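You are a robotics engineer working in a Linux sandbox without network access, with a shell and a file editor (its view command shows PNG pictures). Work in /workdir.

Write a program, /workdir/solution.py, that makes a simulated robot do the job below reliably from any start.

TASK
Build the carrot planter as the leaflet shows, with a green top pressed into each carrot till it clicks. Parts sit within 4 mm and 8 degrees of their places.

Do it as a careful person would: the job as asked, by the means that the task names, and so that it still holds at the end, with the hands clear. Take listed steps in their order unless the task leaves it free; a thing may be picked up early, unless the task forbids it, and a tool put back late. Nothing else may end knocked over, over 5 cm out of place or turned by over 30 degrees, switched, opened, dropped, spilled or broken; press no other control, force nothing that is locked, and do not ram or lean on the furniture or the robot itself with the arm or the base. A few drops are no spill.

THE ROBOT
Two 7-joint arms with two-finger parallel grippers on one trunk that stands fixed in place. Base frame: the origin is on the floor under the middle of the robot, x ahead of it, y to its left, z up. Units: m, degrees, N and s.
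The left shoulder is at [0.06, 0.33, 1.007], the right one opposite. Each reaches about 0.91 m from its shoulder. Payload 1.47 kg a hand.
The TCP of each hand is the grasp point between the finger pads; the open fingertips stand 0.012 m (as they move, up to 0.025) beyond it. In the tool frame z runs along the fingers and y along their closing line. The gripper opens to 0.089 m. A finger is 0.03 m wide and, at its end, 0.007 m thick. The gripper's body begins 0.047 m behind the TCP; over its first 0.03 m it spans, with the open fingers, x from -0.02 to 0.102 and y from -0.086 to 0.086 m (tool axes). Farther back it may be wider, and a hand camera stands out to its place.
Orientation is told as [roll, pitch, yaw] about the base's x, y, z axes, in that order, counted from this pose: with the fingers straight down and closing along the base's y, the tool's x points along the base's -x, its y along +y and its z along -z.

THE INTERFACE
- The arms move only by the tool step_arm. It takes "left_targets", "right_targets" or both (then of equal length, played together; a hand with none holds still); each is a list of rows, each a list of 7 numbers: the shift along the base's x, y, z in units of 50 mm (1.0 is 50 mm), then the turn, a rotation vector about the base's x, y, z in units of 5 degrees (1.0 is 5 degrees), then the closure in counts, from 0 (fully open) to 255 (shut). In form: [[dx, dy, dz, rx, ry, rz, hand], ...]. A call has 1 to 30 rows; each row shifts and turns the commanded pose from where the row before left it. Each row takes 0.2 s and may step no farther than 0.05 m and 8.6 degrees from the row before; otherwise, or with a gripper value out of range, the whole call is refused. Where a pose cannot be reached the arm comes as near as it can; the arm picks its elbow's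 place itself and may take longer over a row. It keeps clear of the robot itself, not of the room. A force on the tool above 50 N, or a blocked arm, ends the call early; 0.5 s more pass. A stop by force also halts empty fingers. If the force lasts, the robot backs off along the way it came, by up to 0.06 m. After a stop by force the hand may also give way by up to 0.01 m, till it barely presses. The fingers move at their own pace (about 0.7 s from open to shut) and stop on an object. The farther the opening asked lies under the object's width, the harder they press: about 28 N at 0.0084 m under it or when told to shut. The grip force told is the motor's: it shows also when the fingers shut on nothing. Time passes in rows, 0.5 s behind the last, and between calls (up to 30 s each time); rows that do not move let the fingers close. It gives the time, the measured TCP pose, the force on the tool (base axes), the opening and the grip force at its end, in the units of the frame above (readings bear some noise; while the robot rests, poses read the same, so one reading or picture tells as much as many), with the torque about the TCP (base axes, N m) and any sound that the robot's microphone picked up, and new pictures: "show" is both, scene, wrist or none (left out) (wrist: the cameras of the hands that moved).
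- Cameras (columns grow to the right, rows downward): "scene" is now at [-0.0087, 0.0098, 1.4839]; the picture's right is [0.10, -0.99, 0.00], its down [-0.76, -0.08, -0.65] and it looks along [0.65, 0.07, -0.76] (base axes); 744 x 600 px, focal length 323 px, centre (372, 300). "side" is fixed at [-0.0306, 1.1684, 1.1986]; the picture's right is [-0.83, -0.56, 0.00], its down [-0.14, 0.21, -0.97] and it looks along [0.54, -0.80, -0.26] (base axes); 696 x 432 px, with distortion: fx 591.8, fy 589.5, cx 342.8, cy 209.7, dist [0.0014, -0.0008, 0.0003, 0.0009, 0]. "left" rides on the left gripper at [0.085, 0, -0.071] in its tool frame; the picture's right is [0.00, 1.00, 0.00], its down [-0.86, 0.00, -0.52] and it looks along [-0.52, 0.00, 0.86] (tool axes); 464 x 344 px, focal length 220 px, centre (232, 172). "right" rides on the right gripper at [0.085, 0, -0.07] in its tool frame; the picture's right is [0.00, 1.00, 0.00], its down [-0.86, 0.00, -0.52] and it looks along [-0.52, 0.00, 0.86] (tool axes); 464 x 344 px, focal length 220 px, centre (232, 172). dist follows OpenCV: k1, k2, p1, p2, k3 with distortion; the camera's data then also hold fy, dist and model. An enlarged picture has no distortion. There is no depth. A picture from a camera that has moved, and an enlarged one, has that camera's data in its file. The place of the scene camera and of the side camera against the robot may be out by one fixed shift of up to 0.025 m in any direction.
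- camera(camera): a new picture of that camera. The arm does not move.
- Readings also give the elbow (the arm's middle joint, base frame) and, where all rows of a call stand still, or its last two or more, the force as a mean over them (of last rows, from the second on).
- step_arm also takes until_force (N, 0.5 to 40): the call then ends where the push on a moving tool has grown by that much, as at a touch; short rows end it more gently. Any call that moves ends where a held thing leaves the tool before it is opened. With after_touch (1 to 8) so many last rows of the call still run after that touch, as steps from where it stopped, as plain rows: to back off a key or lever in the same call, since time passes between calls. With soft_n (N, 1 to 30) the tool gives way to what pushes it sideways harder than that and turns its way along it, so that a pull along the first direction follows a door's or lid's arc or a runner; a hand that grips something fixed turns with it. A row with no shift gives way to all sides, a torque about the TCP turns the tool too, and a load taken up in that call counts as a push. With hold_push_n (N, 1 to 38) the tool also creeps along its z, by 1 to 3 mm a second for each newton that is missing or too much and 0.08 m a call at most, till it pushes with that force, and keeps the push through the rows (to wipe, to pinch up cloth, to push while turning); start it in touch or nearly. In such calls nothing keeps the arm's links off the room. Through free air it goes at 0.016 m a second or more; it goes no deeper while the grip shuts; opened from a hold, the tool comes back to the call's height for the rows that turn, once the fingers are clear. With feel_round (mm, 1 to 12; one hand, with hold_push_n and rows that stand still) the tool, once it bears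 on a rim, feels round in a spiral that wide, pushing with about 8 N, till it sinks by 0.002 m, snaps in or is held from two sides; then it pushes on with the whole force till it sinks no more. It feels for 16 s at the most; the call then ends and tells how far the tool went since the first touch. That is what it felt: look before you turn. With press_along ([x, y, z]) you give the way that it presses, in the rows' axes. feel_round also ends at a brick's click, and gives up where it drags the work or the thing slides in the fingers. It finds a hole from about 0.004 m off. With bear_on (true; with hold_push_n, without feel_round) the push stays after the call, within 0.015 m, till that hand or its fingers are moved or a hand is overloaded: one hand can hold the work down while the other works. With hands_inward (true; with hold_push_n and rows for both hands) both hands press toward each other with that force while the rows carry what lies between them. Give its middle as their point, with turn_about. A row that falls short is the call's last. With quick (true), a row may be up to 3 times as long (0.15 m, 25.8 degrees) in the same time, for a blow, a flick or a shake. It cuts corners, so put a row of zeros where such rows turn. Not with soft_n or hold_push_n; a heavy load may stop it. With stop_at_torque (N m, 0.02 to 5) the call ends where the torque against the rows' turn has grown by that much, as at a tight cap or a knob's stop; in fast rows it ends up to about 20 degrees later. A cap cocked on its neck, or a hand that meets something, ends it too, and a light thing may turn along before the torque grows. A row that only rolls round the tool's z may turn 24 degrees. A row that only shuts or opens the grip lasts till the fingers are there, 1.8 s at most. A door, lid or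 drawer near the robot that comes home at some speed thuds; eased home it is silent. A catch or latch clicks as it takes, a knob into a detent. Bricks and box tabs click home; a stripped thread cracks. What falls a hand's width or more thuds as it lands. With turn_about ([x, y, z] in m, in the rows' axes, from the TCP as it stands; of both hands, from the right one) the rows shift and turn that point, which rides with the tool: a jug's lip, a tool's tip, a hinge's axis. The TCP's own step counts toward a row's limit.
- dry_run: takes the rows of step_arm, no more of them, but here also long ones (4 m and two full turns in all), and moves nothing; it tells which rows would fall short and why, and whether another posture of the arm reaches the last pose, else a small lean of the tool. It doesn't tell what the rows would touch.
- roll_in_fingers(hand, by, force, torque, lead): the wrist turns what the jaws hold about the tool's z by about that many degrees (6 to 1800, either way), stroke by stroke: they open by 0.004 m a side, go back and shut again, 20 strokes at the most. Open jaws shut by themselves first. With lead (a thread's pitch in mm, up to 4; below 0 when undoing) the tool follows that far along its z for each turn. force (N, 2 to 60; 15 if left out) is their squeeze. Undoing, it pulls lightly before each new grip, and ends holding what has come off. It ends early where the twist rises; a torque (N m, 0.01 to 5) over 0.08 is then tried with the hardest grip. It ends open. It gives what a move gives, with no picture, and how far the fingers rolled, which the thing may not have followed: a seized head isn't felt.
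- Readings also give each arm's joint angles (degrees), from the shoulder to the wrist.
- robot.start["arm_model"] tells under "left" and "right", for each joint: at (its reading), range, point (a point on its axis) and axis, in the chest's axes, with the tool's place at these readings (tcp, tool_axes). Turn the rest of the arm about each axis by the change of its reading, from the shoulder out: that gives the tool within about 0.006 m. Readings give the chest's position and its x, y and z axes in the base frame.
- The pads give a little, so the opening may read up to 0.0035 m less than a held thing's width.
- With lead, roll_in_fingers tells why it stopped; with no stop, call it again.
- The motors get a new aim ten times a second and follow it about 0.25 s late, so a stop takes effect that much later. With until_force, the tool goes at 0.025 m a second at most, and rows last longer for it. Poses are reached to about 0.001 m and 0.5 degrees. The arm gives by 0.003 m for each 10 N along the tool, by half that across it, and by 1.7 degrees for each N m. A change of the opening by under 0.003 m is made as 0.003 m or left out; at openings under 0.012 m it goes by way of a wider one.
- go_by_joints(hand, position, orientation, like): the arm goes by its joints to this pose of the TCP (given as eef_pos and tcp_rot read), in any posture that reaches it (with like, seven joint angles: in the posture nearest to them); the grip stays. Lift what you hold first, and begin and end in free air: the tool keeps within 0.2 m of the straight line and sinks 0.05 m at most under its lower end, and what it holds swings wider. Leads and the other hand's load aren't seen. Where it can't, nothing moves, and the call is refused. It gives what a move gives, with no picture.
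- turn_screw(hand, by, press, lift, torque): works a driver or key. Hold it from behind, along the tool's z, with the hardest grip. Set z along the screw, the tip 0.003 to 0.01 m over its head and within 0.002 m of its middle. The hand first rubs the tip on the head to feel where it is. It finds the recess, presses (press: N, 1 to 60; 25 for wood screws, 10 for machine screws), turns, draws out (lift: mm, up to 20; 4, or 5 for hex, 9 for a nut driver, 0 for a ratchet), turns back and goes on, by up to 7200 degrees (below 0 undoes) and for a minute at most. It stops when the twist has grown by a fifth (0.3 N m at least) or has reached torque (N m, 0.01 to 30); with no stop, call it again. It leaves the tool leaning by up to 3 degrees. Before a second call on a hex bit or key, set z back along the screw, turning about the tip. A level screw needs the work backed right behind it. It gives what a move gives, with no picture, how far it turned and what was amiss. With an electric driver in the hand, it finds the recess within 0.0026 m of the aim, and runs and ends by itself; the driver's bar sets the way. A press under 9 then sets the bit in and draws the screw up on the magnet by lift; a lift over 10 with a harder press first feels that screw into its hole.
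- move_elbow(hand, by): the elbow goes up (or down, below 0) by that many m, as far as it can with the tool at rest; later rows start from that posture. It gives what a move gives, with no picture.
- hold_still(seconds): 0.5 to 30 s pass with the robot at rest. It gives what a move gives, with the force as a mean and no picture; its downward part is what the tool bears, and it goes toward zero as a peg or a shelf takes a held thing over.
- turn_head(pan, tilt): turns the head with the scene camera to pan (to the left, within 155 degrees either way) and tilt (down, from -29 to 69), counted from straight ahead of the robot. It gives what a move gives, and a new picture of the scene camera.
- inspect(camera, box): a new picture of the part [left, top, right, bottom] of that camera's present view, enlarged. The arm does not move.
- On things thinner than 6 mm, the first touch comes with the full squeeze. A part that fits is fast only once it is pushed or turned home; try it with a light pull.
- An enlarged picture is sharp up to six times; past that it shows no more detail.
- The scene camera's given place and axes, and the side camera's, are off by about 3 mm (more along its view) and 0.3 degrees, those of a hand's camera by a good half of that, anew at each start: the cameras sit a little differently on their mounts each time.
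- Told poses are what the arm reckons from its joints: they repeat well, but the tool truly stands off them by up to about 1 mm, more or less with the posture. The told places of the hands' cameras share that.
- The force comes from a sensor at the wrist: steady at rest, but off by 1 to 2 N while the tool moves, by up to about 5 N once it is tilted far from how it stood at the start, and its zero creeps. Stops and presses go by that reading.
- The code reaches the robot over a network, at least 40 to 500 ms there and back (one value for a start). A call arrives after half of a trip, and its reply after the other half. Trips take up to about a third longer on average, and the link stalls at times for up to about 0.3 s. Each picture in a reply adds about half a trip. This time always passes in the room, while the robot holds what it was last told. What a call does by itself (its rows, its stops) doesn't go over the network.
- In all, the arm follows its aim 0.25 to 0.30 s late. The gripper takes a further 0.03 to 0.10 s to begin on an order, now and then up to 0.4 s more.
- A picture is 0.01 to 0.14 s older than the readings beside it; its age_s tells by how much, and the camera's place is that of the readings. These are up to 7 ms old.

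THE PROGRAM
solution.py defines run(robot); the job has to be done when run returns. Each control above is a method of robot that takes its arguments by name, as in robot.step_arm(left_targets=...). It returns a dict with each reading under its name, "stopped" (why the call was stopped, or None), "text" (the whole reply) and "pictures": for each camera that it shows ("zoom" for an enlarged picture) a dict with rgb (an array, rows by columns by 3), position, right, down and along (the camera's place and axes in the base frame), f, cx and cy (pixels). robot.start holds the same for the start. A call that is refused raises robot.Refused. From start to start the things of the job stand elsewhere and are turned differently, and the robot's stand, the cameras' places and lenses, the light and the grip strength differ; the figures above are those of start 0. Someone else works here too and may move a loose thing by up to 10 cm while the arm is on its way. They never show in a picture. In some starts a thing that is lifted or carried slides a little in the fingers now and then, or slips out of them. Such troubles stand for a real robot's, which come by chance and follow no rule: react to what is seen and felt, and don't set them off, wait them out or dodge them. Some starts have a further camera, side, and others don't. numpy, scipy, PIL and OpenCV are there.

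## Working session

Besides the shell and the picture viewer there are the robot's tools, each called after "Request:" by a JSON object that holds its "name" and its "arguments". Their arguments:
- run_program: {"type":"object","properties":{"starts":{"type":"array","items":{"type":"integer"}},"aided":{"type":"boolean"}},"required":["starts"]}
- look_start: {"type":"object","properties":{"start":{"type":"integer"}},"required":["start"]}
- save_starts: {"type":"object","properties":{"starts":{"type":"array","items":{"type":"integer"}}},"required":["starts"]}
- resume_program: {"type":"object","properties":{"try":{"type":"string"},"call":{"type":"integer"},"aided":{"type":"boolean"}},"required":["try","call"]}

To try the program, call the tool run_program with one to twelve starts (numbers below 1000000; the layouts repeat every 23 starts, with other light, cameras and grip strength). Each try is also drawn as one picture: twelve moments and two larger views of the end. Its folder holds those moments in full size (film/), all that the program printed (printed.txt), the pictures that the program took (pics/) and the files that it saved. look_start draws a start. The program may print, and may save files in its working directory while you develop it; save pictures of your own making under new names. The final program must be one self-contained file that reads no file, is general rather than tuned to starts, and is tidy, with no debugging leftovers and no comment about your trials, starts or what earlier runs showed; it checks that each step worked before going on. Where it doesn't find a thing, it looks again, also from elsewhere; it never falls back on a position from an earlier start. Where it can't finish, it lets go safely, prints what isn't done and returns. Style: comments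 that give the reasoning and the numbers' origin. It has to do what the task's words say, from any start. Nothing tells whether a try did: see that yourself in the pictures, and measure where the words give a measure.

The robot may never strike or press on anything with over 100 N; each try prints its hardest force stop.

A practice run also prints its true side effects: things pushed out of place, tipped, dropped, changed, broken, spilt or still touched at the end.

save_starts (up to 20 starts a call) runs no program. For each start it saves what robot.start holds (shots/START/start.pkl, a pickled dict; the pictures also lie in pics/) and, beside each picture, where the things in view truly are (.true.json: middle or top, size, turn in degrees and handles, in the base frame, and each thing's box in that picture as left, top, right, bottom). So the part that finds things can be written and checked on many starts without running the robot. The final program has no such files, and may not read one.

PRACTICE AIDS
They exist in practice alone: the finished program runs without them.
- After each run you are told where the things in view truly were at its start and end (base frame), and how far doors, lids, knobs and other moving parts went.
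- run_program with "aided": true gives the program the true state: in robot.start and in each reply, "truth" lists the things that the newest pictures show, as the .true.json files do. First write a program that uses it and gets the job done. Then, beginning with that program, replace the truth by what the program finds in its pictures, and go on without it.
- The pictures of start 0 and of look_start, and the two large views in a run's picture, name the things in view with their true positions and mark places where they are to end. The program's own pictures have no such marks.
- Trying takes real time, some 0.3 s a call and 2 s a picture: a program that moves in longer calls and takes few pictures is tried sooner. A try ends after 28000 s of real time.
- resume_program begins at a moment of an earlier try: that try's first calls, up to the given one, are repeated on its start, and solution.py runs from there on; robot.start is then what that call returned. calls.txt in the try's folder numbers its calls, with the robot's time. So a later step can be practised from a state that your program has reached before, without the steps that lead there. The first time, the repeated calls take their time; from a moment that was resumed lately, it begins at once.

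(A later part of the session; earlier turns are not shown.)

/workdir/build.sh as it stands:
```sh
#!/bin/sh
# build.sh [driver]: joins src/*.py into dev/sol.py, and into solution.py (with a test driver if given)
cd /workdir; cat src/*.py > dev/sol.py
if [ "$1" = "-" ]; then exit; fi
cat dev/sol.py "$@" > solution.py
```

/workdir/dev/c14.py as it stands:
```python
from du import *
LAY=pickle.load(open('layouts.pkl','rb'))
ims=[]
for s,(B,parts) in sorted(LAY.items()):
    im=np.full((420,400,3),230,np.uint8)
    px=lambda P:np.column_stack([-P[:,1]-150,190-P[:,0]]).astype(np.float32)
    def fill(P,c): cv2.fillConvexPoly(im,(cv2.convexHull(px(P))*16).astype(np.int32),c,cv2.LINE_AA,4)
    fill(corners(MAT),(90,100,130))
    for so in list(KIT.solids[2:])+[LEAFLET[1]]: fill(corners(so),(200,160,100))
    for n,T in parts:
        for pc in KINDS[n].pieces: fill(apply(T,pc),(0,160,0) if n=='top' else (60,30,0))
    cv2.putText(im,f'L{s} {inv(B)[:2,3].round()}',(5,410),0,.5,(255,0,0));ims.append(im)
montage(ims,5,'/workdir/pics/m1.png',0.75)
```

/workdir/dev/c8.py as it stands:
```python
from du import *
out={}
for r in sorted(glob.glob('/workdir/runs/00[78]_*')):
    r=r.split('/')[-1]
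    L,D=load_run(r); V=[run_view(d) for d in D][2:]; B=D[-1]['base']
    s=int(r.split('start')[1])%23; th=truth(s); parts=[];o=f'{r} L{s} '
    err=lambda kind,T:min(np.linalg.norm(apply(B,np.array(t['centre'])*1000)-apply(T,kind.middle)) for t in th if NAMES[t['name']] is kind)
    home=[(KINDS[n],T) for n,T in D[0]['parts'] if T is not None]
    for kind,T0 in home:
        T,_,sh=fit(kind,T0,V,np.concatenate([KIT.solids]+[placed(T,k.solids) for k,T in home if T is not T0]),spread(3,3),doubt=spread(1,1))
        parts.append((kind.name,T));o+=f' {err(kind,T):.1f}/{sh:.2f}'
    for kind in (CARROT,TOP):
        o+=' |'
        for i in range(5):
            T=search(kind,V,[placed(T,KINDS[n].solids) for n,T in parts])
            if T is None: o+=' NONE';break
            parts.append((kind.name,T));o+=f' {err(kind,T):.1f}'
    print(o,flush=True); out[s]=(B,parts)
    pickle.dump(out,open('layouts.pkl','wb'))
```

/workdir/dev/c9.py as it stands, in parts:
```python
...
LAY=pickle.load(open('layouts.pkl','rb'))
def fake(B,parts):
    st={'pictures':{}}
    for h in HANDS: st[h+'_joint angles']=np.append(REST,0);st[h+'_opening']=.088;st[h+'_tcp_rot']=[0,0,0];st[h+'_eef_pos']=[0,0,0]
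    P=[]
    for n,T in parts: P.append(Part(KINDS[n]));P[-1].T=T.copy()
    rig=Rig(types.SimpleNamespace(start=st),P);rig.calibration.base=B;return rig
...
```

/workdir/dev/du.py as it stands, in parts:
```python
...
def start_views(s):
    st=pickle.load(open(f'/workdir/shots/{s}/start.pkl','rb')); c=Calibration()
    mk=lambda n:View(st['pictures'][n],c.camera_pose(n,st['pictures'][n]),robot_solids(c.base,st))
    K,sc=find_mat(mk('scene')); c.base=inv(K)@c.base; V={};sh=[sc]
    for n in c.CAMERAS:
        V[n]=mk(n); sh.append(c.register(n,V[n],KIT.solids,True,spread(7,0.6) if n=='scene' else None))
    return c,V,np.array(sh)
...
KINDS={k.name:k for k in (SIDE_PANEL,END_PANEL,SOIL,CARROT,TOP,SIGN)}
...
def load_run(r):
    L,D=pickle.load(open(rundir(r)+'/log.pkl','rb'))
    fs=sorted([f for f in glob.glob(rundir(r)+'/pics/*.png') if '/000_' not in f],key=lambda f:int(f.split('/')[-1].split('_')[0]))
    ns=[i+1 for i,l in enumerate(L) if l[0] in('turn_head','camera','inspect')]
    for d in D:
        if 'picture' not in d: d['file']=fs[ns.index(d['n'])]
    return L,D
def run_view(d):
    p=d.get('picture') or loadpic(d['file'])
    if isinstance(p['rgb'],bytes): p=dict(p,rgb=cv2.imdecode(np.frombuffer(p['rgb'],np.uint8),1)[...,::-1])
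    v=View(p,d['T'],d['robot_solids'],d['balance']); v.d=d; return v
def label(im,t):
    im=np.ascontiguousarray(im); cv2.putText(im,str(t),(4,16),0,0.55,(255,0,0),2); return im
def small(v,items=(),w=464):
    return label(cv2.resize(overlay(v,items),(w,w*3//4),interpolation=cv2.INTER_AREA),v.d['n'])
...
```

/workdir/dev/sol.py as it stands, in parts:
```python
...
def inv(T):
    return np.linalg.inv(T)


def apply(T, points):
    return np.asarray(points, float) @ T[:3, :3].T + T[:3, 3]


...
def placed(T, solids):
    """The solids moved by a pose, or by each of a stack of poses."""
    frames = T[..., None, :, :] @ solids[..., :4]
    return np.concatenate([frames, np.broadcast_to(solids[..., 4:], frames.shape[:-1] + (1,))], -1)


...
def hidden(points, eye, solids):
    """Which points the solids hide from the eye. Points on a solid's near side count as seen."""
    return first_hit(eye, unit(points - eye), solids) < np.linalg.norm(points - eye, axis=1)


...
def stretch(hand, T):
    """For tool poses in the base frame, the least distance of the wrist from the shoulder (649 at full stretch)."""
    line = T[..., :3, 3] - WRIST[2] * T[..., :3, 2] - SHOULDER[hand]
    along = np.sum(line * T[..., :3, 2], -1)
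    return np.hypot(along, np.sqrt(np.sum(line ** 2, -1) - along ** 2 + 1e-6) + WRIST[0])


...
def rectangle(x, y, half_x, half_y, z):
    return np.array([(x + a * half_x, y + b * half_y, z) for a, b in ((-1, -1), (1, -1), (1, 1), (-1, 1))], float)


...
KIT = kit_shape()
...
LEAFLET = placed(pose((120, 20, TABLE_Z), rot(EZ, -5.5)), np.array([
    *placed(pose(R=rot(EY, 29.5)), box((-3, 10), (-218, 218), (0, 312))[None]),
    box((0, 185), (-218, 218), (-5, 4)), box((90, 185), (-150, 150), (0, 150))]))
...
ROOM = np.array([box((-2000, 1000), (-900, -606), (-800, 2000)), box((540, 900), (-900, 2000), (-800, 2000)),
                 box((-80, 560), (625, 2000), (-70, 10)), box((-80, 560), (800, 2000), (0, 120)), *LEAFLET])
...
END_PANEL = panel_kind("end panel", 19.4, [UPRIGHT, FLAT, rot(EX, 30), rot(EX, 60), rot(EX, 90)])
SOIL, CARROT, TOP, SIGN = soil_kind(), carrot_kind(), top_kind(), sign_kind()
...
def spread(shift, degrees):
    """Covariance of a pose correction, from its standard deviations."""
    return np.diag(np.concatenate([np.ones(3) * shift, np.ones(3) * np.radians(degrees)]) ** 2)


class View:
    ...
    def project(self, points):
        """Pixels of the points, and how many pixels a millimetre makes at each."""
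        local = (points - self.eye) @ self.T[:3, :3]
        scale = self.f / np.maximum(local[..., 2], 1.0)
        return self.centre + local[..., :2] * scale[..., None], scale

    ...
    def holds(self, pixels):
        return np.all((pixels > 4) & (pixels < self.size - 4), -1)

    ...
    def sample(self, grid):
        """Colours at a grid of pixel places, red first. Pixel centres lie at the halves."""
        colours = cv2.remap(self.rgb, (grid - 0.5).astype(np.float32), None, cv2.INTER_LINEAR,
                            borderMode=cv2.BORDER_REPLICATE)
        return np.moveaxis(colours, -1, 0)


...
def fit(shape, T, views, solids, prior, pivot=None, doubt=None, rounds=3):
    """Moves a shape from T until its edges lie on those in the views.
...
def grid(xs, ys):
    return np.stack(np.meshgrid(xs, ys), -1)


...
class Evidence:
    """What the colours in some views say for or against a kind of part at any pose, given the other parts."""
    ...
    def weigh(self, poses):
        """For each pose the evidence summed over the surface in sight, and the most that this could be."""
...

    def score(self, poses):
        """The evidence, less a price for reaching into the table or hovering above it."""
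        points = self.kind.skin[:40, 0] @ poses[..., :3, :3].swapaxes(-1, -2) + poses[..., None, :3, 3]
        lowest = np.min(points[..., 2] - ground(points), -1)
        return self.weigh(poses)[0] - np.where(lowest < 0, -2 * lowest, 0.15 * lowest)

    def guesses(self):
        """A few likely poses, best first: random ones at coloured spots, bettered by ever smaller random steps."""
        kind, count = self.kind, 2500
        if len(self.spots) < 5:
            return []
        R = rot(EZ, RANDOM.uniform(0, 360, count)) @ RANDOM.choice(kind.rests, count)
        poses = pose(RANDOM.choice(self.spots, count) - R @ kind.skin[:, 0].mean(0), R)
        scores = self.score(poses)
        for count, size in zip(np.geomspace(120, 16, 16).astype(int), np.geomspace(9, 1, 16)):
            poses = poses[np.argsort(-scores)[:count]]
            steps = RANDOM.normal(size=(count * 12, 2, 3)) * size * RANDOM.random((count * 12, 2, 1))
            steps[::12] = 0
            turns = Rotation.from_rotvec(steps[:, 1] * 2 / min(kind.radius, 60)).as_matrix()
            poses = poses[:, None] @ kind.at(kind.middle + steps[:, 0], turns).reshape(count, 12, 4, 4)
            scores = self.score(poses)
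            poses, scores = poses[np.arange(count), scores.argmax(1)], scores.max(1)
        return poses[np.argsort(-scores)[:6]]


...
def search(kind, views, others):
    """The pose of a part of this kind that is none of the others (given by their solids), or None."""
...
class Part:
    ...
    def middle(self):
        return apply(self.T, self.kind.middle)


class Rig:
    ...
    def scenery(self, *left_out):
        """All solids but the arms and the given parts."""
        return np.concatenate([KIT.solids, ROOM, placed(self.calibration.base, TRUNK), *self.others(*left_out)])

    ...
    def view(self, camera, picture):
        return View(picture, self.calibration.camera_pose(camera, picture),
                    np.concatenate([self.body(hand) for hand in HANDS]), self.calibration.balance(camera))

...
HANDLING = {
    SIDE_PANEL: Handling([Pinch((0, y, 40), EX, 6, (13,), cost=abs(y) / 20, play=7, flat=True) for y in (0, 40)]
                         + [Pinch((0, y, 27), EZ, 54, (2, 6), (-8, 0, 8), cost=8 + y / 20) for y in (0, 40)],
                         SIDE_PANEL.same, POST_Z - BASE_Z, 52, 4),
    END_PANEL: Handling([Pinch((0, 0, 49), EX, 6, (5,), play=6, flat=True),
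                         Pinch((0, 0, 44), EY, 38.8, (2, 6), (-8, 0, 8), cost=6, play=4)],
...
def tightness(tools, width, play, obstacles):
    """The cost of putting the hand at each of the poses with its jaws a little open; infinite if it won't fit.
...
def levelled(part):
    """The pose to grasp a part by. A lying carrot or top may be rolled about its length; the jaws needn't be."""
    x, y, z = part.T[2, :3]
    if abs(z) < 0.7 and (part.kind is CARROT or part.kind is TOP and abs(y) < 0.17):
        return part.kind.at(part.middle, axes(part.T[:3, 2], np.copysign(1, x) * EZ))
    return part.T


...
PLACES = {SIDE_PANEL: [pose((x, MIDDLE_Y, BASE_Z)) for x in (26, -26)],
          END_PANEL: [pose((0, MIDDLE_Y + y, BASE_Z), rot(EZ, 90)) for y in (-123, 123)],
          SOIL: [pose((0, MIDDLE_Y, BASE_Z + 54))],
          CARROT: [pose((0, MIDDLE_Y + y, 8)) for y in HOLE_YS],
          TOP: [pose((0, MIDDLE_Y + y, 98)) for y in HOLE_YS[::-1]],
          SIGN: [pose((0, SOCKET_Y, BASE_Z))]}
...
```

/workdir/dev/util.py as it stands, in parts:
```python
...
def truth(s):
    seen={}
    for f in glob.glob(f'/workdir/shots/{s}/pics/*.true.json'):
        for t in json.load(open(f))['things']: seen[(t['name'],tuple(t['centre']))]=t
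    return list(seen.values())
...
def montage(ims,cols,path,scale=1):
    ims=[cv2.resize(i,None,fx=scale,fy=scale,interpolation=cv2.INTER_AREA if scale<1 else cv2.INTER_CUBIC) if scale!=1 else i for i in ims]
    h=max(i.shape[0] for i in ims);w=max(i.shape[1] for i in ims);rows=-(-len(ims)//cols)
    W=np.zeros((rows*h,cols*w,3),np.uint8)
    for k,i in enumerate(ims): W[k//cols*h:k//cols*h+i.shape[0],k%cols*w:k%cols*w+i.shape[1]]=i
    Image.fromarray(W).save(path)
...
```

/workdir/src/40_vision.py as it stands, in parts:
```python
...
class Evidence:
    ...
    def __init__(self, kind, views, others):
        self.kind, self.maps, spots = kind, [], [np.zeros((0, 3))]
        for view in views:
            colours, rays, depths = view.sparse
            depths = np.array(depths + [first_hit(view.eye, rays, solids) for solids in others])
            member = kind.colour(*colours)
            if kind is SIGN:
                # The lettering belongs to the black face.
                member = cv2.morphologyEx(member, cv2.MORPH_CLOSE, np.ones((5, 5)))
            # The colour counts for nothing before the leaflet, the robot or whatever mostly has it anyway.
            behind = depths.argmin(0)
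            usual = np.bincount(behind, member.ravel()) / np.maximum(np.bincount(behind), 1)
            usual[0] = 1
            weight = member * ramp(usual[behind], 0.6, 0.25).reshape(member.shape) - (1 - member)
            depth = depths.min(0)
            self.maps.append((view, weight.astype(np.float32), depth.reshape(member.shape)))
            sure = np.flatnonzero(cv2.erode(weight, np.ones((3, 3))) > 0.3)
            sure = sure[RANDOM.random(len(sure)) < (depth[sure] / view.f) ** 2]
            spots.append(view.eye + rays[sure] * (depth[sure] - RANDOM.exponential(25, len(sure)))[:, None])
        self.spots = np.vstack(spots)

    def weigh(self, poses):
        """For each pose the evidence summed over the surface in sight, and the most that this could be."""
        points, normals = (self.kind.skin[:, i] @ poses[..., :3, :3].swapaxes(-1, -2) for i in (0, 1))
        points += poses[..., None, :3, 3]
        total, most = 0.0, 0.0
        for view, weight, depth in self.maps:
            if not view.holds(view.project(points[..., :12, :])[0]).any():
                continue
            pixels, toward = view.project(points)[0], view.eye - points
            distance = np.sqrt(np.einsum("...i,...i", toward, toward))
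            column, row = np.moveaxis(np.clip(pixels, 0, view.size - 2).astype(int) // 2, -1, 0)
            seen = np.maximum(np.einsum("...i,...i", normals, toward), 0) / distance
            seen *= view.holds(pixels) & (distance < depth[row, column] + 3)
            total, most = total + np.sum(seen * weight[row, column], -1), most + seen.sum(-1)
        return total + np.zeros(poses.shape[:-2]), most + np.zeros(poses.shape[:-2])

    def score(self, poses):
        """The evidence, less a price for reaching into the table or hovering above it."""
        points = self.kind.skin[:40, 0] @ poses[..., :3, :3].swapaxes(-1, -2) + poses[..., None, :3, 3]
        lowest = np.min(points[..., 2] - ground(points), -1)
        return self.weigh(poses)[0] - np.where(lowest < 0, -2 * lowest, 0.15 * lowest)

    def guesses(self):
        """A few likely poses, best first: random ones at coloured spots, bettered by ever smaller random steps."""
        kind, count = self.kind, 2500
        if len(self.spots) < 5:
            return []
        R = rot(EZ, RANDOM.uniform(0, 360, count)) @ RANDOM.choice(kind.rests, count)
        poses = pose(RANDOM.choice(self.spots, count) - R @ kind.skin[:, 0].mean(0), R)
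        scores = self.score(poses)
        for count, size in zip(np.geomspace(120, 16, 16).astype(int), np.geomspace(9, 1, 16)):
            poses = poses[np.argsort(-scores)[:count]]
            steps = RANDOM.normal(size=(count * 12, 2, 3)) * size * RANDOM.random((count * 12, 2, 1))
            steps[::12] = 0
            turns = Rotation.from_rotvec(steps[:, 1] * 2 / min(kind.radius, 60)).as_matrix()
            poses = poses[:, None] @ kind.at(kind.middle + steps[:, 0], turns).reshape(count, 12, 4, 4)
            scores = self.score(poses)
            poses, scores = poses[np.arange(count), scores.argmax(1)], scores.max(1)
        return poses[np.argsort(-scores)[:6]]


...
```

```bash
cd /workdir/dev; cat > c17.py <<'E'
from du import *
L,D=load_run('008_start96'); V=[run_view(d) for d in D][2:]; B,parts=pickle.load(open('layouts.pkl','rb'))[4]
others=[placed(T,KINDS[n].solids) for n,T in parts if n!='top']
print([apply(B,np.array(t['centre'])*1000).round() for t in truth(4) if t['name']=='carrot top'])
ev=Evidence(TOP,V,others);solids=np.concatenate([KIT.solids,ROOM,*others])
for g in ev.guesses():
    T,_,sh=fit(TOP,g,V,solids,spread((6,6,3),10),doubt=spread(2,4))
    print(apply(g,TOP.middle).round(),g[:3,2],np.round(ev.weigh(g)),'->',apply(T,TOP.middle).round(),T[:3,2],round(sh,2),np.round(ev.weigh(T)))
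E
python c17.py; python c14.py
```

```text
[array([   2., -273.,    8.]), array([  -7., -369.,    8.]), array([  33., -359.,    8.]), array([  89., -303.,    4.]), array([-161., -337.,    8.])]
[   8. -362.    9.] [-0.98 -0.12 -0.16] [257. 275.] -> [   7. -359.   11.] [-0.97 -0.18 -0.19] 0.26 [236. 275.]
[  23. -359.    7.] [-0.82 -0.57 -0.  ] [247. 272.] -> [  24. -357.   10.] [-0.79 -0.61  0.01] 0.3 [235. 268.]
[  28. -359.    7.] [-0.96 -0.27 -0.04] [247. 265.] -> [  29. -360.    9.] [-0.95 -0.3  -0.01] 0.38 [235. 263.]
[   9. -361.    8.] [-0.97 -0.21 -0.15] [239. 256.] -> [   3. -359.    8.] [-0.96 -0.28  0.01] 0.3 [213. 255.]
[   7. -363.    7.] [-0.98 -0.21 -0.06] [237. 251.] -> [   3. -360.    9.] [-0.96 -0.28 -0.01] 0.3 [205. 255.]
[   7. -363.    6.] [-0.99 -0.14  0.  ] [236. 251.] -> [   3. -360.    8.] [-0.97 -0.25  0.03] 0.29 [210. 252.]
```

View /workdir/pics/m1.png

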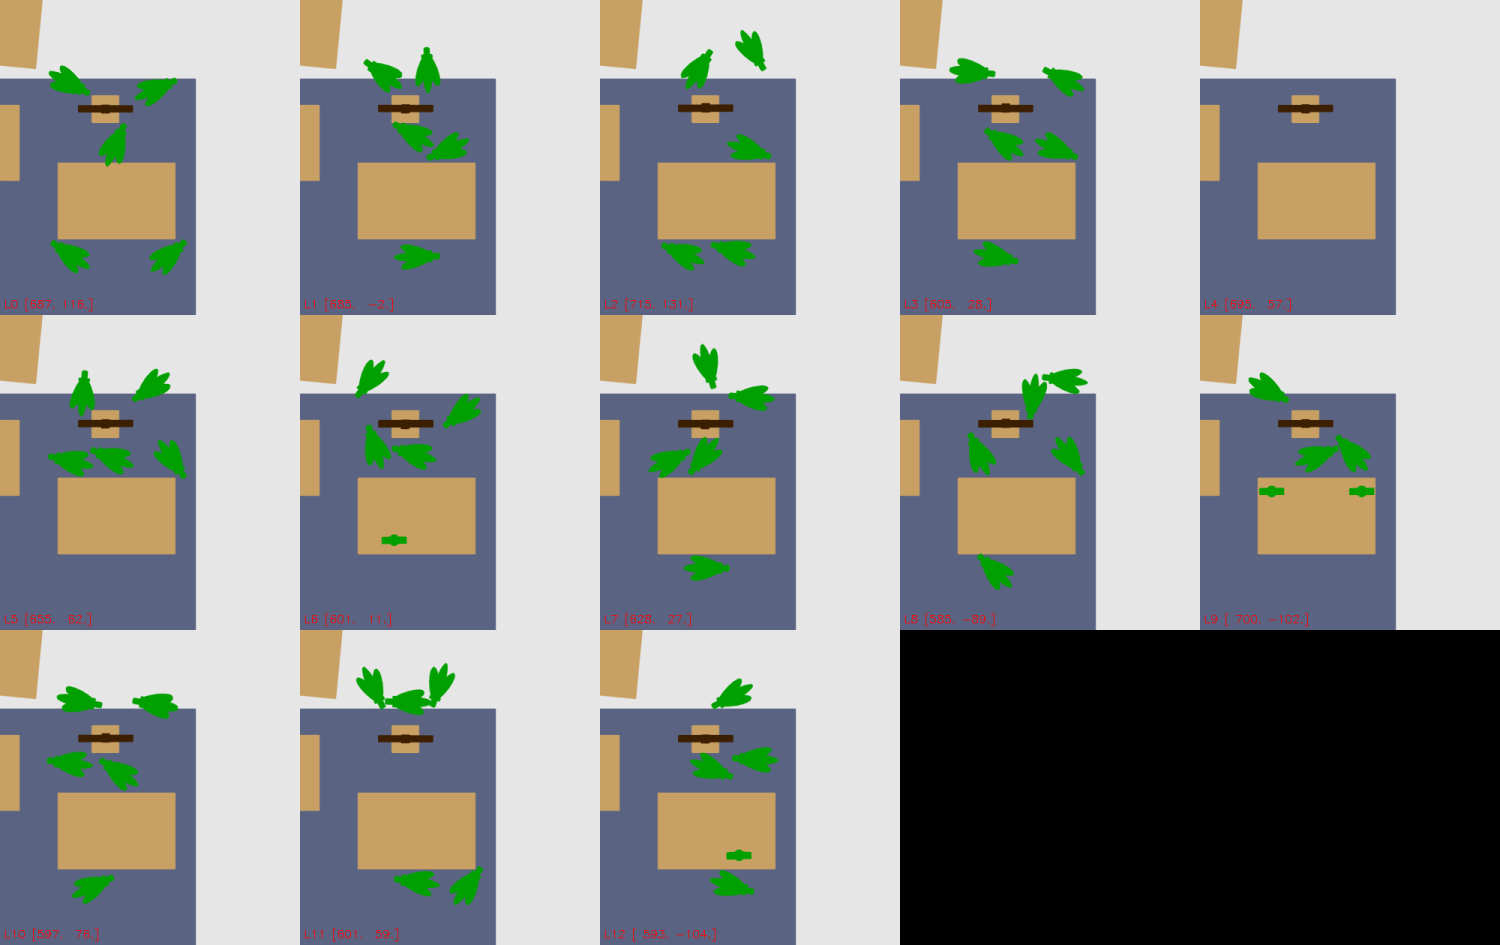

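```bash
cd /workdir; python - <<'E'
s=open('src/40_vision.py').read()
s=s.replace('''            sure = np.flatnonzero(cv2.erode(weight, np.ones((3, 3))) > 0.3)
''','''            sure = np.flatnonzero(cv2.erode(weight, np.ones((3, 3))) > 0.3)
''')
s=s.replace('''            self.maps.append((view, weight.astype(np.float32), depth.reshape(member.shape)))
''','''            # Where two parts touch, the rim of their patch tells more than its inside.
            inside = cv2.GaussianBlur(member, (0, 0), 1.5 * view.f / np.median(depth)) * (weight > 0)
            self.maps.append((view, np.float32([weight, weight * (1.6 - 1.2 * inside)]), depth.reshape(member.shape)))
''')
s=s.replace("def weigh(self, poses):","def weigh(self, poses, rim=False):").replace("weight[row, column]","weight[int(rim), row, column]")
s=s.replace("return self.weigh(poses)[0] - np","return self.weigh(poses, True)[0] - np")
s=s.replace("poses = poses[np.argsort(-scores)[:count]]\n","poses = self.distinct(poses, scores, count)\n            count = len(poses)\n")
s=s.replace("return poses[np.argsort(-scores)[:6]]","return self.distinct(poses, scores, 8)")
s=s.replace('''    def guesses(self):''','''    def distinct(self, poses, scores, count):
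        """The best poses, without those whose two ends lie close to a better one's."""
        poses = poses[np.argsort(-scores)[:4 * count]]
        ends = np.hstack([poses[:, :3, 3], poses[:, :3, 3] + poses[:, :3, :3] @ (2 * self.kind.middle)])
        return poses[~np.tril(np.linalg.norm(ends[:, None] - ends, axis=2) < 12, -1).any(1)][:count]

    def guesses(self):''')
open('src/40_vision.py','w').write(s)
E
./build.sh -; cd dev; python c17.py; time python c8.py
```

```text
[array([   2., -273.,    8.]), array([  -7., -369.,    8.]), array([  33., -359.,    8.]), array([  89., -303.,    4.]), array([-161., -337.,    8.])]
[   3. -272.    6.] [ 0.46 -0.88 -0.13] [229. 257.] -> [   2. -273.    7.] [ 0.43 -0.9  -0.07] 0.77 [223. 263.]
[  -5. -368.    7.] [0.64 0.76 0.08] [229. 255.] -> [  -8. -368.    6.] [ 0.7   0.71 -0.03] 0.53 [205. 259.]
[  27. -360.    8.] [-0.96 -0.27 -0.04] [244. 265.] -> [  29. -359.    9.] [-0.96 -0.3  -0.  ] 0.38 [234. 263.]
[   7. -359.    7.] [-0.98 -0.21 -0.06] [231. 248.] -> [   3. -359.    8.] [-0.94 -0.32  0.06] 0.35 [206. 256.]
[  12. -362.    7.] [ 0.99 -0.07  0.1 ] [219. 235.] -> [  12. -360.    5.] [ 0.97 -0.2   0.11] 0.21 [199. 232.]
[  23. -361.    7.] [0.93 0.36 0.12] [221. 235.] -> [  16. -364.    9.] [ 0.85  0.52 -0.01] 0.28 [204. 245.]
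[   8. -367.    7.] [0.82 0.54 0.17] [221. 246.] -> [   3. -369.    7.] [0.9  0.41 0.17] 0.24 [211. 249.]
[  21. -358.    6.] [-0.78 -0.63  0.05] [222. 243.] -> [  26. -355.    9.] [-0.78 -0.62  0.05] 0.31 [209. 243.]
007_start2 L2  0.5/0.93 0.7/0.88 0.5/0.84 1.1/0.88 0.8/0.92 1.6/0.82 | 0.1 0.7 0.9 1.3 0.9 | 1.0 1.1 0.8 0.5 NONE
007_start9 L9  0.6/0.90 0.6/0.93 0.4/0.80 0.4/0.84 0.5/0.92 0.9/0.84 | 0.7 0.5 1.2 1.3 1.4 | 0.6 0.4 0.9 0.6 0.6
008_start12 L12  0.4/0.93 0.4/0.93 0.6/0.85 0.8/0.85 0.7/0.93 0.5/0.79 | 0.5 0.7 0.3 0.5 0.7 | 0.7 0.8 0.8 0.7 1.6
008_start31 L8  0.9/0.93 0.4/0.91 0.9/0.84 0.8/0.84 0.8/0.95 2.0/0.75 | 0.1 0.5 0.7 0.5 0.7 | 0.7 0.7 1.4 0.4 0.7
008_start33 L10  0.8/0.91 0.9/0.93 0.4/0.85 0.2/0.85 0.7/0.95 1.9/0.77 | 0.8 0.3 0.4 0.4 0.4 | 0.9 0.6 0.8 1.0 0.5
008_start47 L1  0.5/0.92 0.8/0.93 0.4/0.87 0.6/0.95 0.8/0.94 1.2/0.82 | 0.6 0.7 1.0 0.6 0.3 | 1.1 0.7 1.1 0.6 2.6
008_start5 L5  0.7/0.95 0.6/0.95 1.4/0.53 11.3/0.33 1.6/0.94 1.2/0.74 | 0.8 0.4 0.8 1.1 0.6 | 1.0 1.2 1.4 1.5 1.6
008_start52 L6  1.3/0.91 0.6/0.93 0.6/0.86 0.5/0.85 1.1/0.95 0.4/0.85 | 0.7 0.3 0.6 0.6 0.6 | 1.4 1.0 2.0 0.9 NONE
008_start57 L11  0.4/0.93 0.7/0.94 0.6/0.85 0.7/0.85 0.8/0.96 0.6/0.78 | 0.6 0.7 0.4 0.6 0.8 | 0.9 1.2 1.5 1.3 0.6
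008_start69 L0  2.0/0.88 2.0/0.90 2.0/0.85 2.2/0.84 2.5/0.91 2.3/0.74 | 1.9 1.5 2.1 1.9 2.1 | 2.4 1.5 1.8 2.0 1.5
008_start7 L7  0.4/0.92 0.5/0.93 0.5/0.91 0.4/0.92 0.9/0.96 0.7/0.84 | 0.5 0.3 0.7 0.4 0.5 | 1.1 0.7 1.2 1.0 1.0
008_start72 L3  0.8/0.91 0.8/0.92 1.0/0.83 0.5/0.83 1.0/0.95 1.8/0.81 | 1.0 0.7 0.7 0.8 1.2 | 1.1 1.2 1.1 0.7 1.0
008_start96 L4  1.8/0.91 1.8/0.94 1.3/0.87 1.2/0.89 2.3/0.93 2.6/0.75 | 1.5 1.7 0.9 1.8 1.9 | 1.8 2.3 1.9 2.7 2.7
real	6m29.913s
user	6m25.927s
sys	0m3.709s
```

```bash
cd /workdir/dev; cat > c17.py <<'E'
from du import *
r=sys.argv[1];s=int(r.split('start')[1])%23
L,D=load_run(r); V=[run_view(d) for d in D][2:]; B,parts=pickle.load(open('layouts.pkl','rb'))[s]
others=[placed(T,KINDS[n].solids) for n,T in parts]
tr=[apply(B,np.array(t['centre'])*1000).round() for t in truth(s) if t['name']=='carrot top']
tr=[t for t in tr if min(np.linalg.norm(t-apply(T,TOP.middle)) for n,T in parts)>8];print(tr)
t0=time.time();ev=Evidence(TOP,V,others);solids=np.concatenate([KIT.solids,ROOM,*others]);print(len(ev.spots),(np.linalg.norm(ev.spots-tr[0],axis=1)<30).sum(),time.time()-t0)
for k in range(2):
  t0=time.time();G=ev.guesses();print(time.time()-t0)
  for g in G[:5]:
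    T,_,sh=fit(TOP,g,V,solids,spread((6,6,3),10),doubt=spread(2,4))
    print(apply(g,TOP.middle).round(),g[:3,2],np.round(ev.weigh(g)),ev.score(g).round(),'->',apply(T,TOP.middle).round(),T[:3,2],round(sh,2),np.round(ev.weigh(T)))
  print(time.time()-t0)
ims=[]
for v,w,_ in ev.maps:
    p=v.project(tr[0][None])[0][0]
    if v.holds(p):
        c=lambda im,k:cv2.resize(cv2.getRectSubPix(im,(100//k,100//k),tuple(p/k)),(200,200))
        ims.append(np.vstack([c(np.clip(v.rgb,0,255).astype(np.uint8),1),c(np.dstack([(w[0]*127+128).astype(np.uint8)]*3),2)]))
montage(ims,7,'/workdir/pics/m1.png',1)
E
python c17.py 007_start2; python c17.py 008_start52
```

```text
[array([  98., -281.,    3.])]
343 257 0.6315124034881592
1.3951292037963867
[  97. -282.    3.] [-0.81  0.51  0.3 ] [117. 160.] 53.0 -> [  98. -281.    2.] [-0.83  0.54  0.16] 0.85 [109. 169.]
[  94. -279.    4.] [ 0.79 -0.23 -0.57] [ 92. 103.] 27.0 -> [  95. -280.    4.] [ 0.83 -0.12 -0.54] 0.45 [ 83. 114.]
[  87. -279.    4.] [-0.96  0.11  0.25] [ 89. 127.] 24.0 -> [  86. -282.    4.] [-0.99  0.13  0.04] 0.38 [ 77. 129.]
[  88. -277.   10.] [-0.8   0.03  0.61] [ 84. 131.] 21.0 -> [  88. -279.   11.] [-0.85  0.09  0.53] 0.28 [ 82. 137.]
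[  85. -276.   15.] [ 0.61 -0.24 -0.75] [67. 98.] 21.0 -> [  83. -273.   15.] [ 0.64 -0.12 -0.76] 0.41 [ 60. 102.]
2.3244638442993164
1.5513603687286377
[  97. -282.    2.] [-0.85  0.48  0.22] [126. 165.] 58.0 -> [  98. -281.    2.] [-0.83  0.54  0.16] 0.81 [108. 168.]
[  93. -281.    9.] [-0.76  0.4   0.52] [103. 133.] 43.0 -> [  95. -278.   10.] [-0.69  0.58  0.43] 0.32 [ 79. 136.]
[  88. -276.   12.] [-0.72  0.22  0.65] [ 89. 125.] 30.0 -> [  89. -277.   11.] [-0.79  0.13  0.59] 0.36 [ 80. 131.]
[  92. -278.    3.] [ 0.83 -0.44 -0.34] [ 94. 114.] 27.0 -> [  96. -275.    2.] [ 0.68 -0.57 -0.47] 0.48 [ 82. 110.]
[  85. -273.   14.] [ 0.67 -0.19 -0.72] [72. 97.] 26.0 -> [  86. -272.   16.] [ 0.77 -0.15 -0.62] 0.41 [ 63. 104.]
2.525430202484131
[array([-110., -275.,   33.])]
366 275 0.5141677856445312
0.9235880374908447
[-106. -291.    3.] [ 0.26 -0.97 -0.01] [6. 9.] 2.0 -> [-106. -291.    3.] [ 0.26 -0.97 -0.01] 0.0 [6. 9.]
[-102. -297.    2.] [-0.39  0.92  0.01] [0. 0.] -5.0 -> [-102. -297.    2.] [-0.39  0.92  0.01] 0.0 [0. 0.]
[ -97. -269.    3.] [ 0.48 -0.88  0.04] [0. 0.] -5.0 -> [ -97. -269.    3.] [ 0.48 -0.88  0.04] 0.0 [0. 0.]
[-109. -297.    1.] [ 0.32  0.95 -0.  ] [0. 0.] -7.0 -> [-109. -297.    1.] [ 0.32  0.95 -0.  ] 0.0 [0. 0.]
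[ -97. -277.    2.] [-0.91 -0.41  0.01] [0. 0.] -9.0 -> [ -97. -277.    2.] [-0.91 -0.41  0.01] 0.0 [0. 0.]
1.2050132751464844
1.058218002319336
[ -91. -273.    2.] [ 0.71 -0.7   0.01] [1. 1.] -4.0 -> [ -91. -273.    2.] [ 0.71 -0.7   0.01] 0.0 [1. 1.]
[ -92. -294.    2.] [-1.   -0.06  0.03] [0. 0.] -5.0 -> [ -92. -294.    2.] [-1.   -0.06  0.03] 0.0 [0. 0.]
[-101. -292.    2.] [0.01 1.   0.05] [1. 1.] -5.0 -> [-101. -292.    2.] [0.01 1.   0.05] 0.0 [1. 1.]
[-107. -279.    2.] [-0.18 -0.98  0.03] [0. 0.] -6.0 -> [-107. -279.    2.] [-0.18 -0.98  0.03] 0.0 [0. 0.]
[ -94. -286.    2.] [-0.98  0.21  0.  ] [-0.  0.] -9.0 -> [ -94. -286.    2.] [-0.98  0.21  0.  ] 0.0 [-0.  0.]
1.33723783493042
```

View /workdir/pics/m1.png

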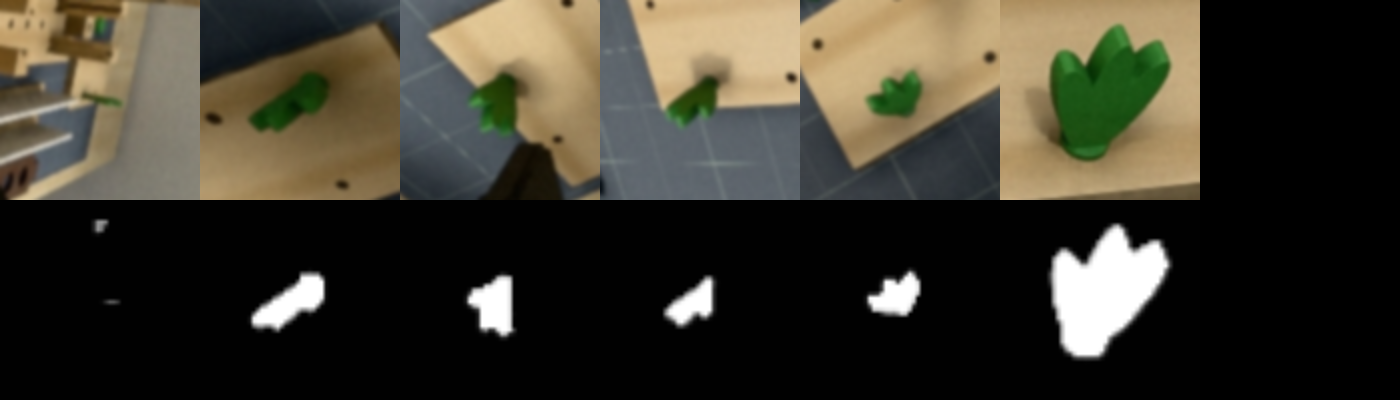

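```bash
cd /workdir; python - <<'E'
s=open('src/40_vision.py').read()
s=s.replace('''    def score(self, poses):
        """The evidence, less a price for reaching into the table or hovering above it."""
''','''    def score(self, poses, leniency):
        """The evidence, less a price for reaching into the table or hovering above it.

        Rough guesses need some `leniency`, or they would lose against those that are out of sight.
        """
''')
s=s.replace("        return self.weigh(poses, True)[0] - np","        total, most = self.weigh(poses, True)\n        return total + leniency * most - np")
s=s.replace("        scores = self.score(poses)\n        for","        scores = self.score(poses, 0.8)\n        for")
s=s.replace("            scores = self.score(poses)\n","            scores = self.score(poses, 0.09 * size)\n")
open('src/40_vision.py','w').write(s)
E
./build.sh -; cd dev; python c17.py 008_start52 | head -4;  (python c8.py > /tmp/a.txt 2>&1 &) ; cat > c18.py <<'E'
from c9 import *
import sol
s=int(sys.argv[2]);rig=fake(*LAY[s])
for kind,places in PLACES.items():
    if kind not in (TOP,SIGN):
        for p,pl in zip([p for p in rig.parts if p.kind is kind],places): p.T=p.place=pl
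rig.parts=[p for p in rig.parts if p.kind is not SIGN]
for p in rig.parts:
    if p.kind is TOP and np.linalg.norm(p.middle[:2]-eval(sys.argv[3]))<60:
        print(p.middle,p.T[2,:3]);ob=rig.scenery(p)
        for pin in HANDLING[TOP].pinches:
            c=tightness((levelled(p)@np.array(TOP.same))[:,None,None]@pin.grasps,pin.width,pin.play,ob).min(2)
            st=stretch('right',inv(rig.calibration.base)@(levelled(p)@np.array(TOP.same))[:,None]@pin.grasps[:,0])
            print(round(pin.width),' '.join(f'{i}/{j}:{c[i,j]:.0f}({st[i,j]:.0f})' for i,j in zip(*np.nonzero(c<99))))
E
cp layouts.pkl layouts_old.pkl; sleep 420; cat /tmp/a.txt; python c18.py s 2 98,-281;  python c18.py s 7 0,-260
```

```text
[array([-110., -275.,   33.])]
366 275 0.4918098449707031
1.0919559001922607
007_start2 L2  0.5/0.93 0.7/0.88 0.5/0.84 1.1/0.88 0.8/0.92 1.6/0.82 | 0.1 0.8 1.1 1.0 0.2 | 1.1 0.8 1.1 1.0 0.5
007_start9 L9  0.6/0.90 0.6/0.93 0.4/0.80 0.4/0.84 0.5/0.92 0.9/0.84 | 0.7 0.5 1.2 1.2 1.2 | 0.5 0.6 0.9 0.6 0.4
008_start12 L12  0.4/0.93 0.4/0.93 0.6/0.85 0.8/0.85 0.7/0.93 0.5/0.79 | 0.6 0.7 0.5 0.3 0.7 | 0.9 0.8 0.8 0.7 1.4
008_start31 L8  0.9/0.93 0.4/0.91 0.9/0.84 0.8/0.84 0.8/0.95 2.0/0.75 | 0.0 0.4 0.7 0.6 0.7 | 0.6 0.7 1.2 0.4 0.7
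008_start33 L10  0.8/0.91 0.9/0.93 0.4/0.85 0.2/0.85 0.7/0.95 1.9/0.77 | 0.8 0.3 0.4 0.4 0.5 | 0.9 0.5 0.8 1.0 0.7
008_start47 L1  0.5/0.92 0.8/0.93 0.4/0.87 0.6/0.95 0.8/0.94 1.2/0.82 | 0.8 0.6 1.0 0.7 0.3 | 0.6 1.1 1.5 0.5 1.6
008_start5 L5  0.7/0.95 0.6/0.95 1.4/0.53 11.3/0.33 1.6/0.94 1.2/0.74 | 0.8 0.5 0.8 1.1 0.6 | 1.3 1.0 1.1 1.5 1.5
008_start52 L6  1.3/0.91 0.6/0.93 0.6/0.86 0.5/0.85 1.1/0.95 0.4/0.85 | 0.3 0.7 0.6 0.5 0.6 | 1.5 1.7 0.9 0.8 0.6
008_start57 L11  0.4/0.93 0.7/0.94 0.6/0.85 0.7/0.85 0.8/0.96 0.6/0.78 | 0.6 0.7 0.6 0.4 0.8 | 1.3 1.0 1.5 1.1 0.9
008_start69 L0  2.0/0.88 2.0/0.90 2.0/0.85 2.2/0.84 2.5/0.91 2.3/0.74 | 1.9 1.5 1.9 2.0 2.2 | 1.5 2.4 1.3 1.9 1.2
008_start7 L7  0.4/0.92 0.5/0.93 0.5/0.91 0.4/0.92 0.9/0.96 0.7/0.84 | 0.5 0.3 0.7 0.4 0.5 | 1.1 1.1 1.0 0.9 1.1
008_start72 L3  0.8/0.91 0.8/0.92 1.0/0.83 0.5/0.83 1.0/0.95 1.8/0.81 | 1.0 0.7 0.9 0.7 1.2 | 1.1 1.1 1.2 0.9 1.0
008_start96 L4  1.8/0.91 1.8/0.94 1.3/0.87 1.2/0.89 2.3/0.93 2.6/0.75 | 1.5 1.7 1.1 1.7 1.9 | 1.8 1.9 2.7 2.3 2.0
[  97.89 -281.04    1.9 ] [-0.98  0.12  0.17]
32 0/0:0(745) 0/1:0(710) 0/2:2(677) 1/16:2(663) 1/17:0(694) 1/18:0(729) 1/24:8(933)
8 
36 1/18:0(739) 1/19:1(787) 1/20:1(835) 1/21:2(881) 1/22:3(924) 1/23:3(964)
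53 1/15:2(617) 1/16:1(653) 1/17:0(695) 1/18:0(740) 1/19:1(786) 1/20:1(832)
60 0/0:1(744) 1/18:1(744)
53 0/0:0(740) 0/1:1(786) 0/2:1(832) 0/33:2(617) 0/34:1(653) 0/35:0(695)
36 0/0:0(739) 0/1:1(787) 0/2:1(835) 0/3:2(881) 0/4:3(924) 0/5:3(964)
[   2.35 -288.      6.19] [-1.    0.05 -0.08]
32 
8 
36 
53 
60 
53 
36 
[  -4.58 -241.75    7.64] [-1.    0.08 -0.05]
32 
8 
36 
53 
60 0/3:5(630) 1/21:5(630)
53 
36 Traceback (most recent call last):
  File "/workdir/dev/c17.py", line 12, in <module>
    print(apply(g,TOP.middle).round(),g[:3,2],np.round(ev.weigh(g)),ev.score(g).round(),'->',apply(T,TOP.middle).round(),T[:3,2],round(sh,2),np.round(ev.weigh(T)))
                                                                    ~~~~~~~~^^^
TypeError: Evidence.score() missing 1 required positional argument: 'leniency'
```

```bash
cd /workdir/dev; cat > c19.py <<'E'
from du import *
LAY=pickle.load(open('layouts.pkl','rb'))
for r in sorted(glob.glob('/workdir/runs/00[78]_*'))[int(sys.argv[1])::2]:
    r=r.split('/')[-1]
    L,D=load_run(r); V=[run_view(d) for d in D][2:]
    s=int(r.split('start')[1])%23; B,parts=LAY[s];o=f'{r} L{s} '
    for i in (1,2,3,4,5):
        kind,T0=KINDS[parts[i][0]],parts[i][1]
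        others=[placed(T,KINDS[n].solids) for j,(n,T) in enumerate(parts) if j!=i]
        tot,most=Evidence(kind,V,others).weigh(T0)
        T=search(kind,V,others)
        o+=f' | {kind.name[:4]} {tot/most:.2f} '+('NONE' if T is None else f'{np.linalg.norm(apply(T,kind.middle)-apply(T0,kind.middle)):.1f}')
    print(o,flush=True)
E
(python c19.py 0 > /tmp/a.txt 2>&1 &); python c19.py 1; sleep 30; cat /tmp/a.txt
```

```text
007_start9 L9  | side 0.63 0.1 | end  0.15 301.6 | end  -0.05 NONE | soil 0.85 0.0 | sign 0.62 NONE
008_start31 L8  | side 0.49 0.0 | end  0.04 265.0 | end  -0.07 292.6 | soil 0.87 0.0 | sign 0.48 NONE
008_start47 L1  | side 0.43 6.6 | end  0.14 305.5 | end  0.11 NONE | soil 0.83 0.0 | sign 0.34 NONE
008_start52 L6  | side 0.60 NONE | end  -0.04 NONE | end  -0.02 NONE | soil 0.85 0.0 | sign 0.26 NONE
008_start69 L0  | side 0.44 0.6 | end  0.11 NONE | end  0.15 NONE | soil 0.89 0.0 | sign 0.19 NONE
008_start72 L3  | side 0.60 NONE | end  0.06 NONE | end  0.05 NONE | soil 0.87 0.0 | sign 0.41 NONE
007_start2 L2  | side 0.48 0.6 | end  -0.09 NONE | end  -0.24 NONE | soil 0.83 0.0 | sign 0.48 NONE
008_start12 L12  | side 0.54 NONE | end  0.07 NONE | end  0.02 NONE | soil 0.87 0.0 | sign 0.57 NONE
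008_start33 L10  | side 0.60 NONE | end  0.03 NONE | end  0.01 NONE | soil 0.92 0.0 | sign 0.23 NONE
008_start5 L5  | side 0.45 0.0 | end  -0.03 NONE | end  -0.13 NONE | soil 0.89 0.0 | sign 0.73 0.1
008_start57 L11  | side 0.64 0.1 | end  -0.02 254.8 | end  -0.08 277.4 | soil 0.88 0.0 | sign 0.38 NONE
008_start7 L7  | side 0.64 NONE | end  0.14 NONE | end  0.06 NONE | soil 0.90 0.0 | sign 0.28 NONE
008_start96 L4  | side 0.59 10.0 | end  0.35 NONE | end  0.09 NONE | soil 0.83 0.1 | sign 0.55 NONE
```

```bash
cd /workdir/dev; cat > c20.py <<'E'
from du import *
LAY=pickle.load(open('layouts.pkl','rb'))
ims=[]
for r,ids in (('008_start5',(0,3,8)),('007_start2',(0,3,8))):
    L,D=load_run(r); V=[run_view(d) for d in D][2:]
    s=int(r.split('start')[1])%23; B,parts=LAY[s]
    ev=Evidence(END_PANEL,[V[i] for i in ids],[placed(T,KINDS[n].solids) for n,T in parts if n!='end panel'])
    for v,w,_ in ev.maps: ims.append(small(v,w=340));ims.append(cv2.resize(np.dstack([(w[0]*127+128).astype(np.uint8)]*3),(340,255)))
montage(ims,4,'/workdir/pics/m1.png',1)
E
python c20.py
```

```text
(no output)
```

View /workdir/pics/m1.png

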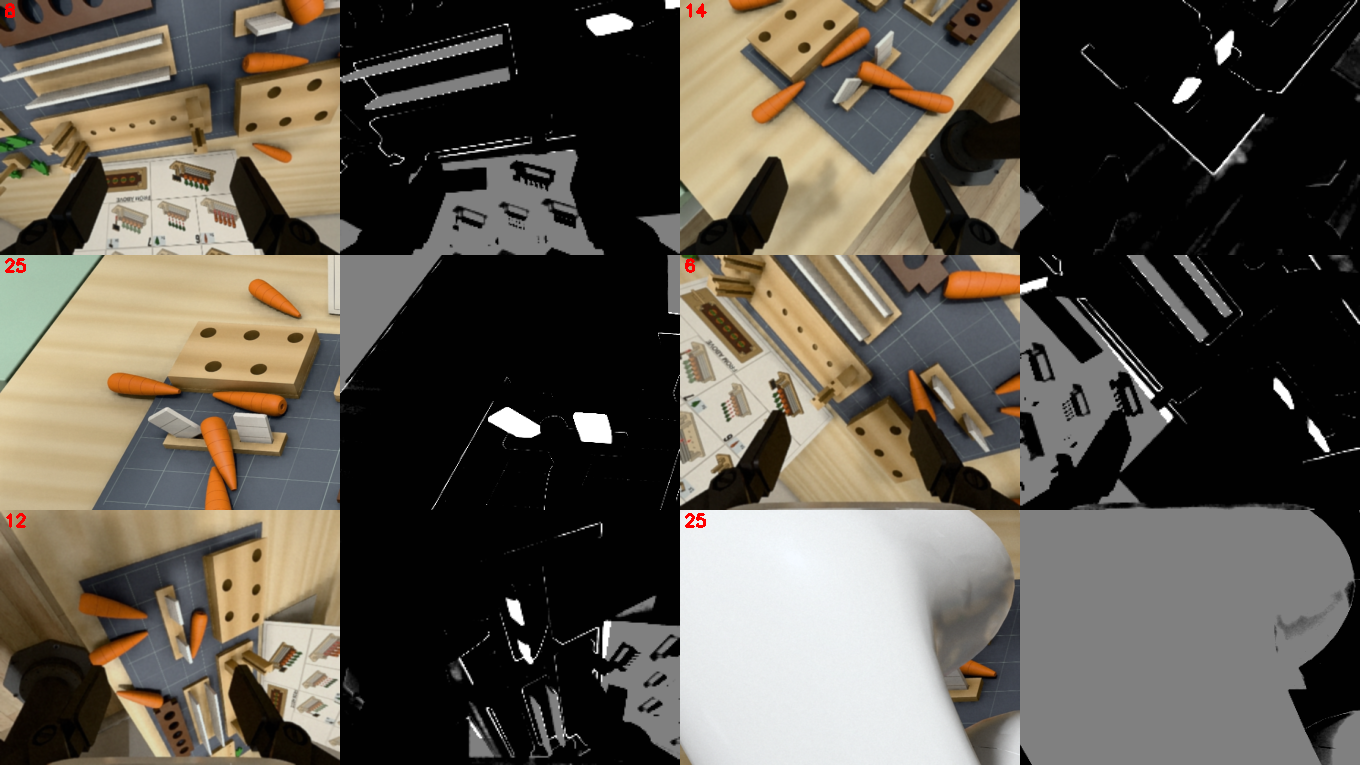

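```bash
cd /workdir/dev; cat > c21.py <<'E'
from du import *
ims=[]
for s in range(13):
    c,V,sh=start_views(s);v=V['scene']
    G=np.pad(grid(np.arange(300,-300,-2.),np.arange(480,60,-2.))[...,::-1],((0,0),(0,0),(0,1)),constant_values=-8)
    im=np.ascontiguousarray(np.clip(np.moveaxis(v.sample(v.project(G)[0]),0,-1),0,255).astype(np.uint8))
    m=hidden(G.reshape(-1,3),v.eye,LEAFLET).reshape(G.shape[:2]).astype(np.uint8)
    im[cv2.Canny(m*255,50,100)>0]=(255,0,0);ims.append(label(im,s))
montage(ims,5,'/workdir/pics/m1.png',0.9)
E
ls ../shots; python c21.py
```

```text
0
1
10
11
12
2
23
24
25
26
27
28
29
3
30
4
46
47
48
49
5
50
51
52
6
7
8
9
```

View /workdir/pics/m1.png

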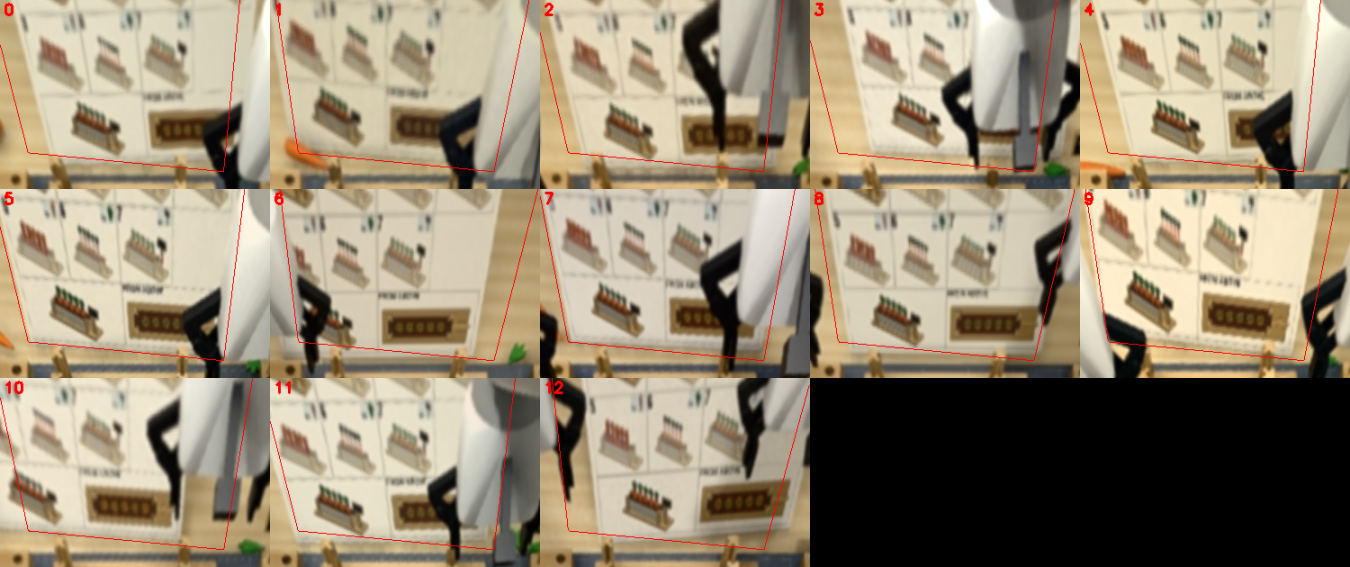

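```bash
cd /workdir/dev; cat > c21.py <<'E'
from du import *
ims=[]
for r in sorted(glob.glob('/workdir/runs/00[78]_*')):
    r=r.split('/')[-1];s=int(r.split('start')[1])%23
    c,V,sh=start_views(s);v=V['scene']
    G=np.pad(grid(np.arange(900,-900,-5.),np.arange(700,-450,-5.))[...,::-1],((0,0),(0,0),(0,1)),constant_values=-8)
    im=np.ascontiguousarray(np.clip(np.moveaxis(v.sample(v.project(G)[0]),0,-1),0,255).astype(np.uint8))
    cv2.rectangle(im,((900-625)//5,(700-560)//5),((900+625)//5,(700+295)//5),(255,0,0));ims.append(label(im,s))
montage(ims,4,'/workdir/pics/m1.png',1)
E
python c21.py
```

```text
(no output)
```

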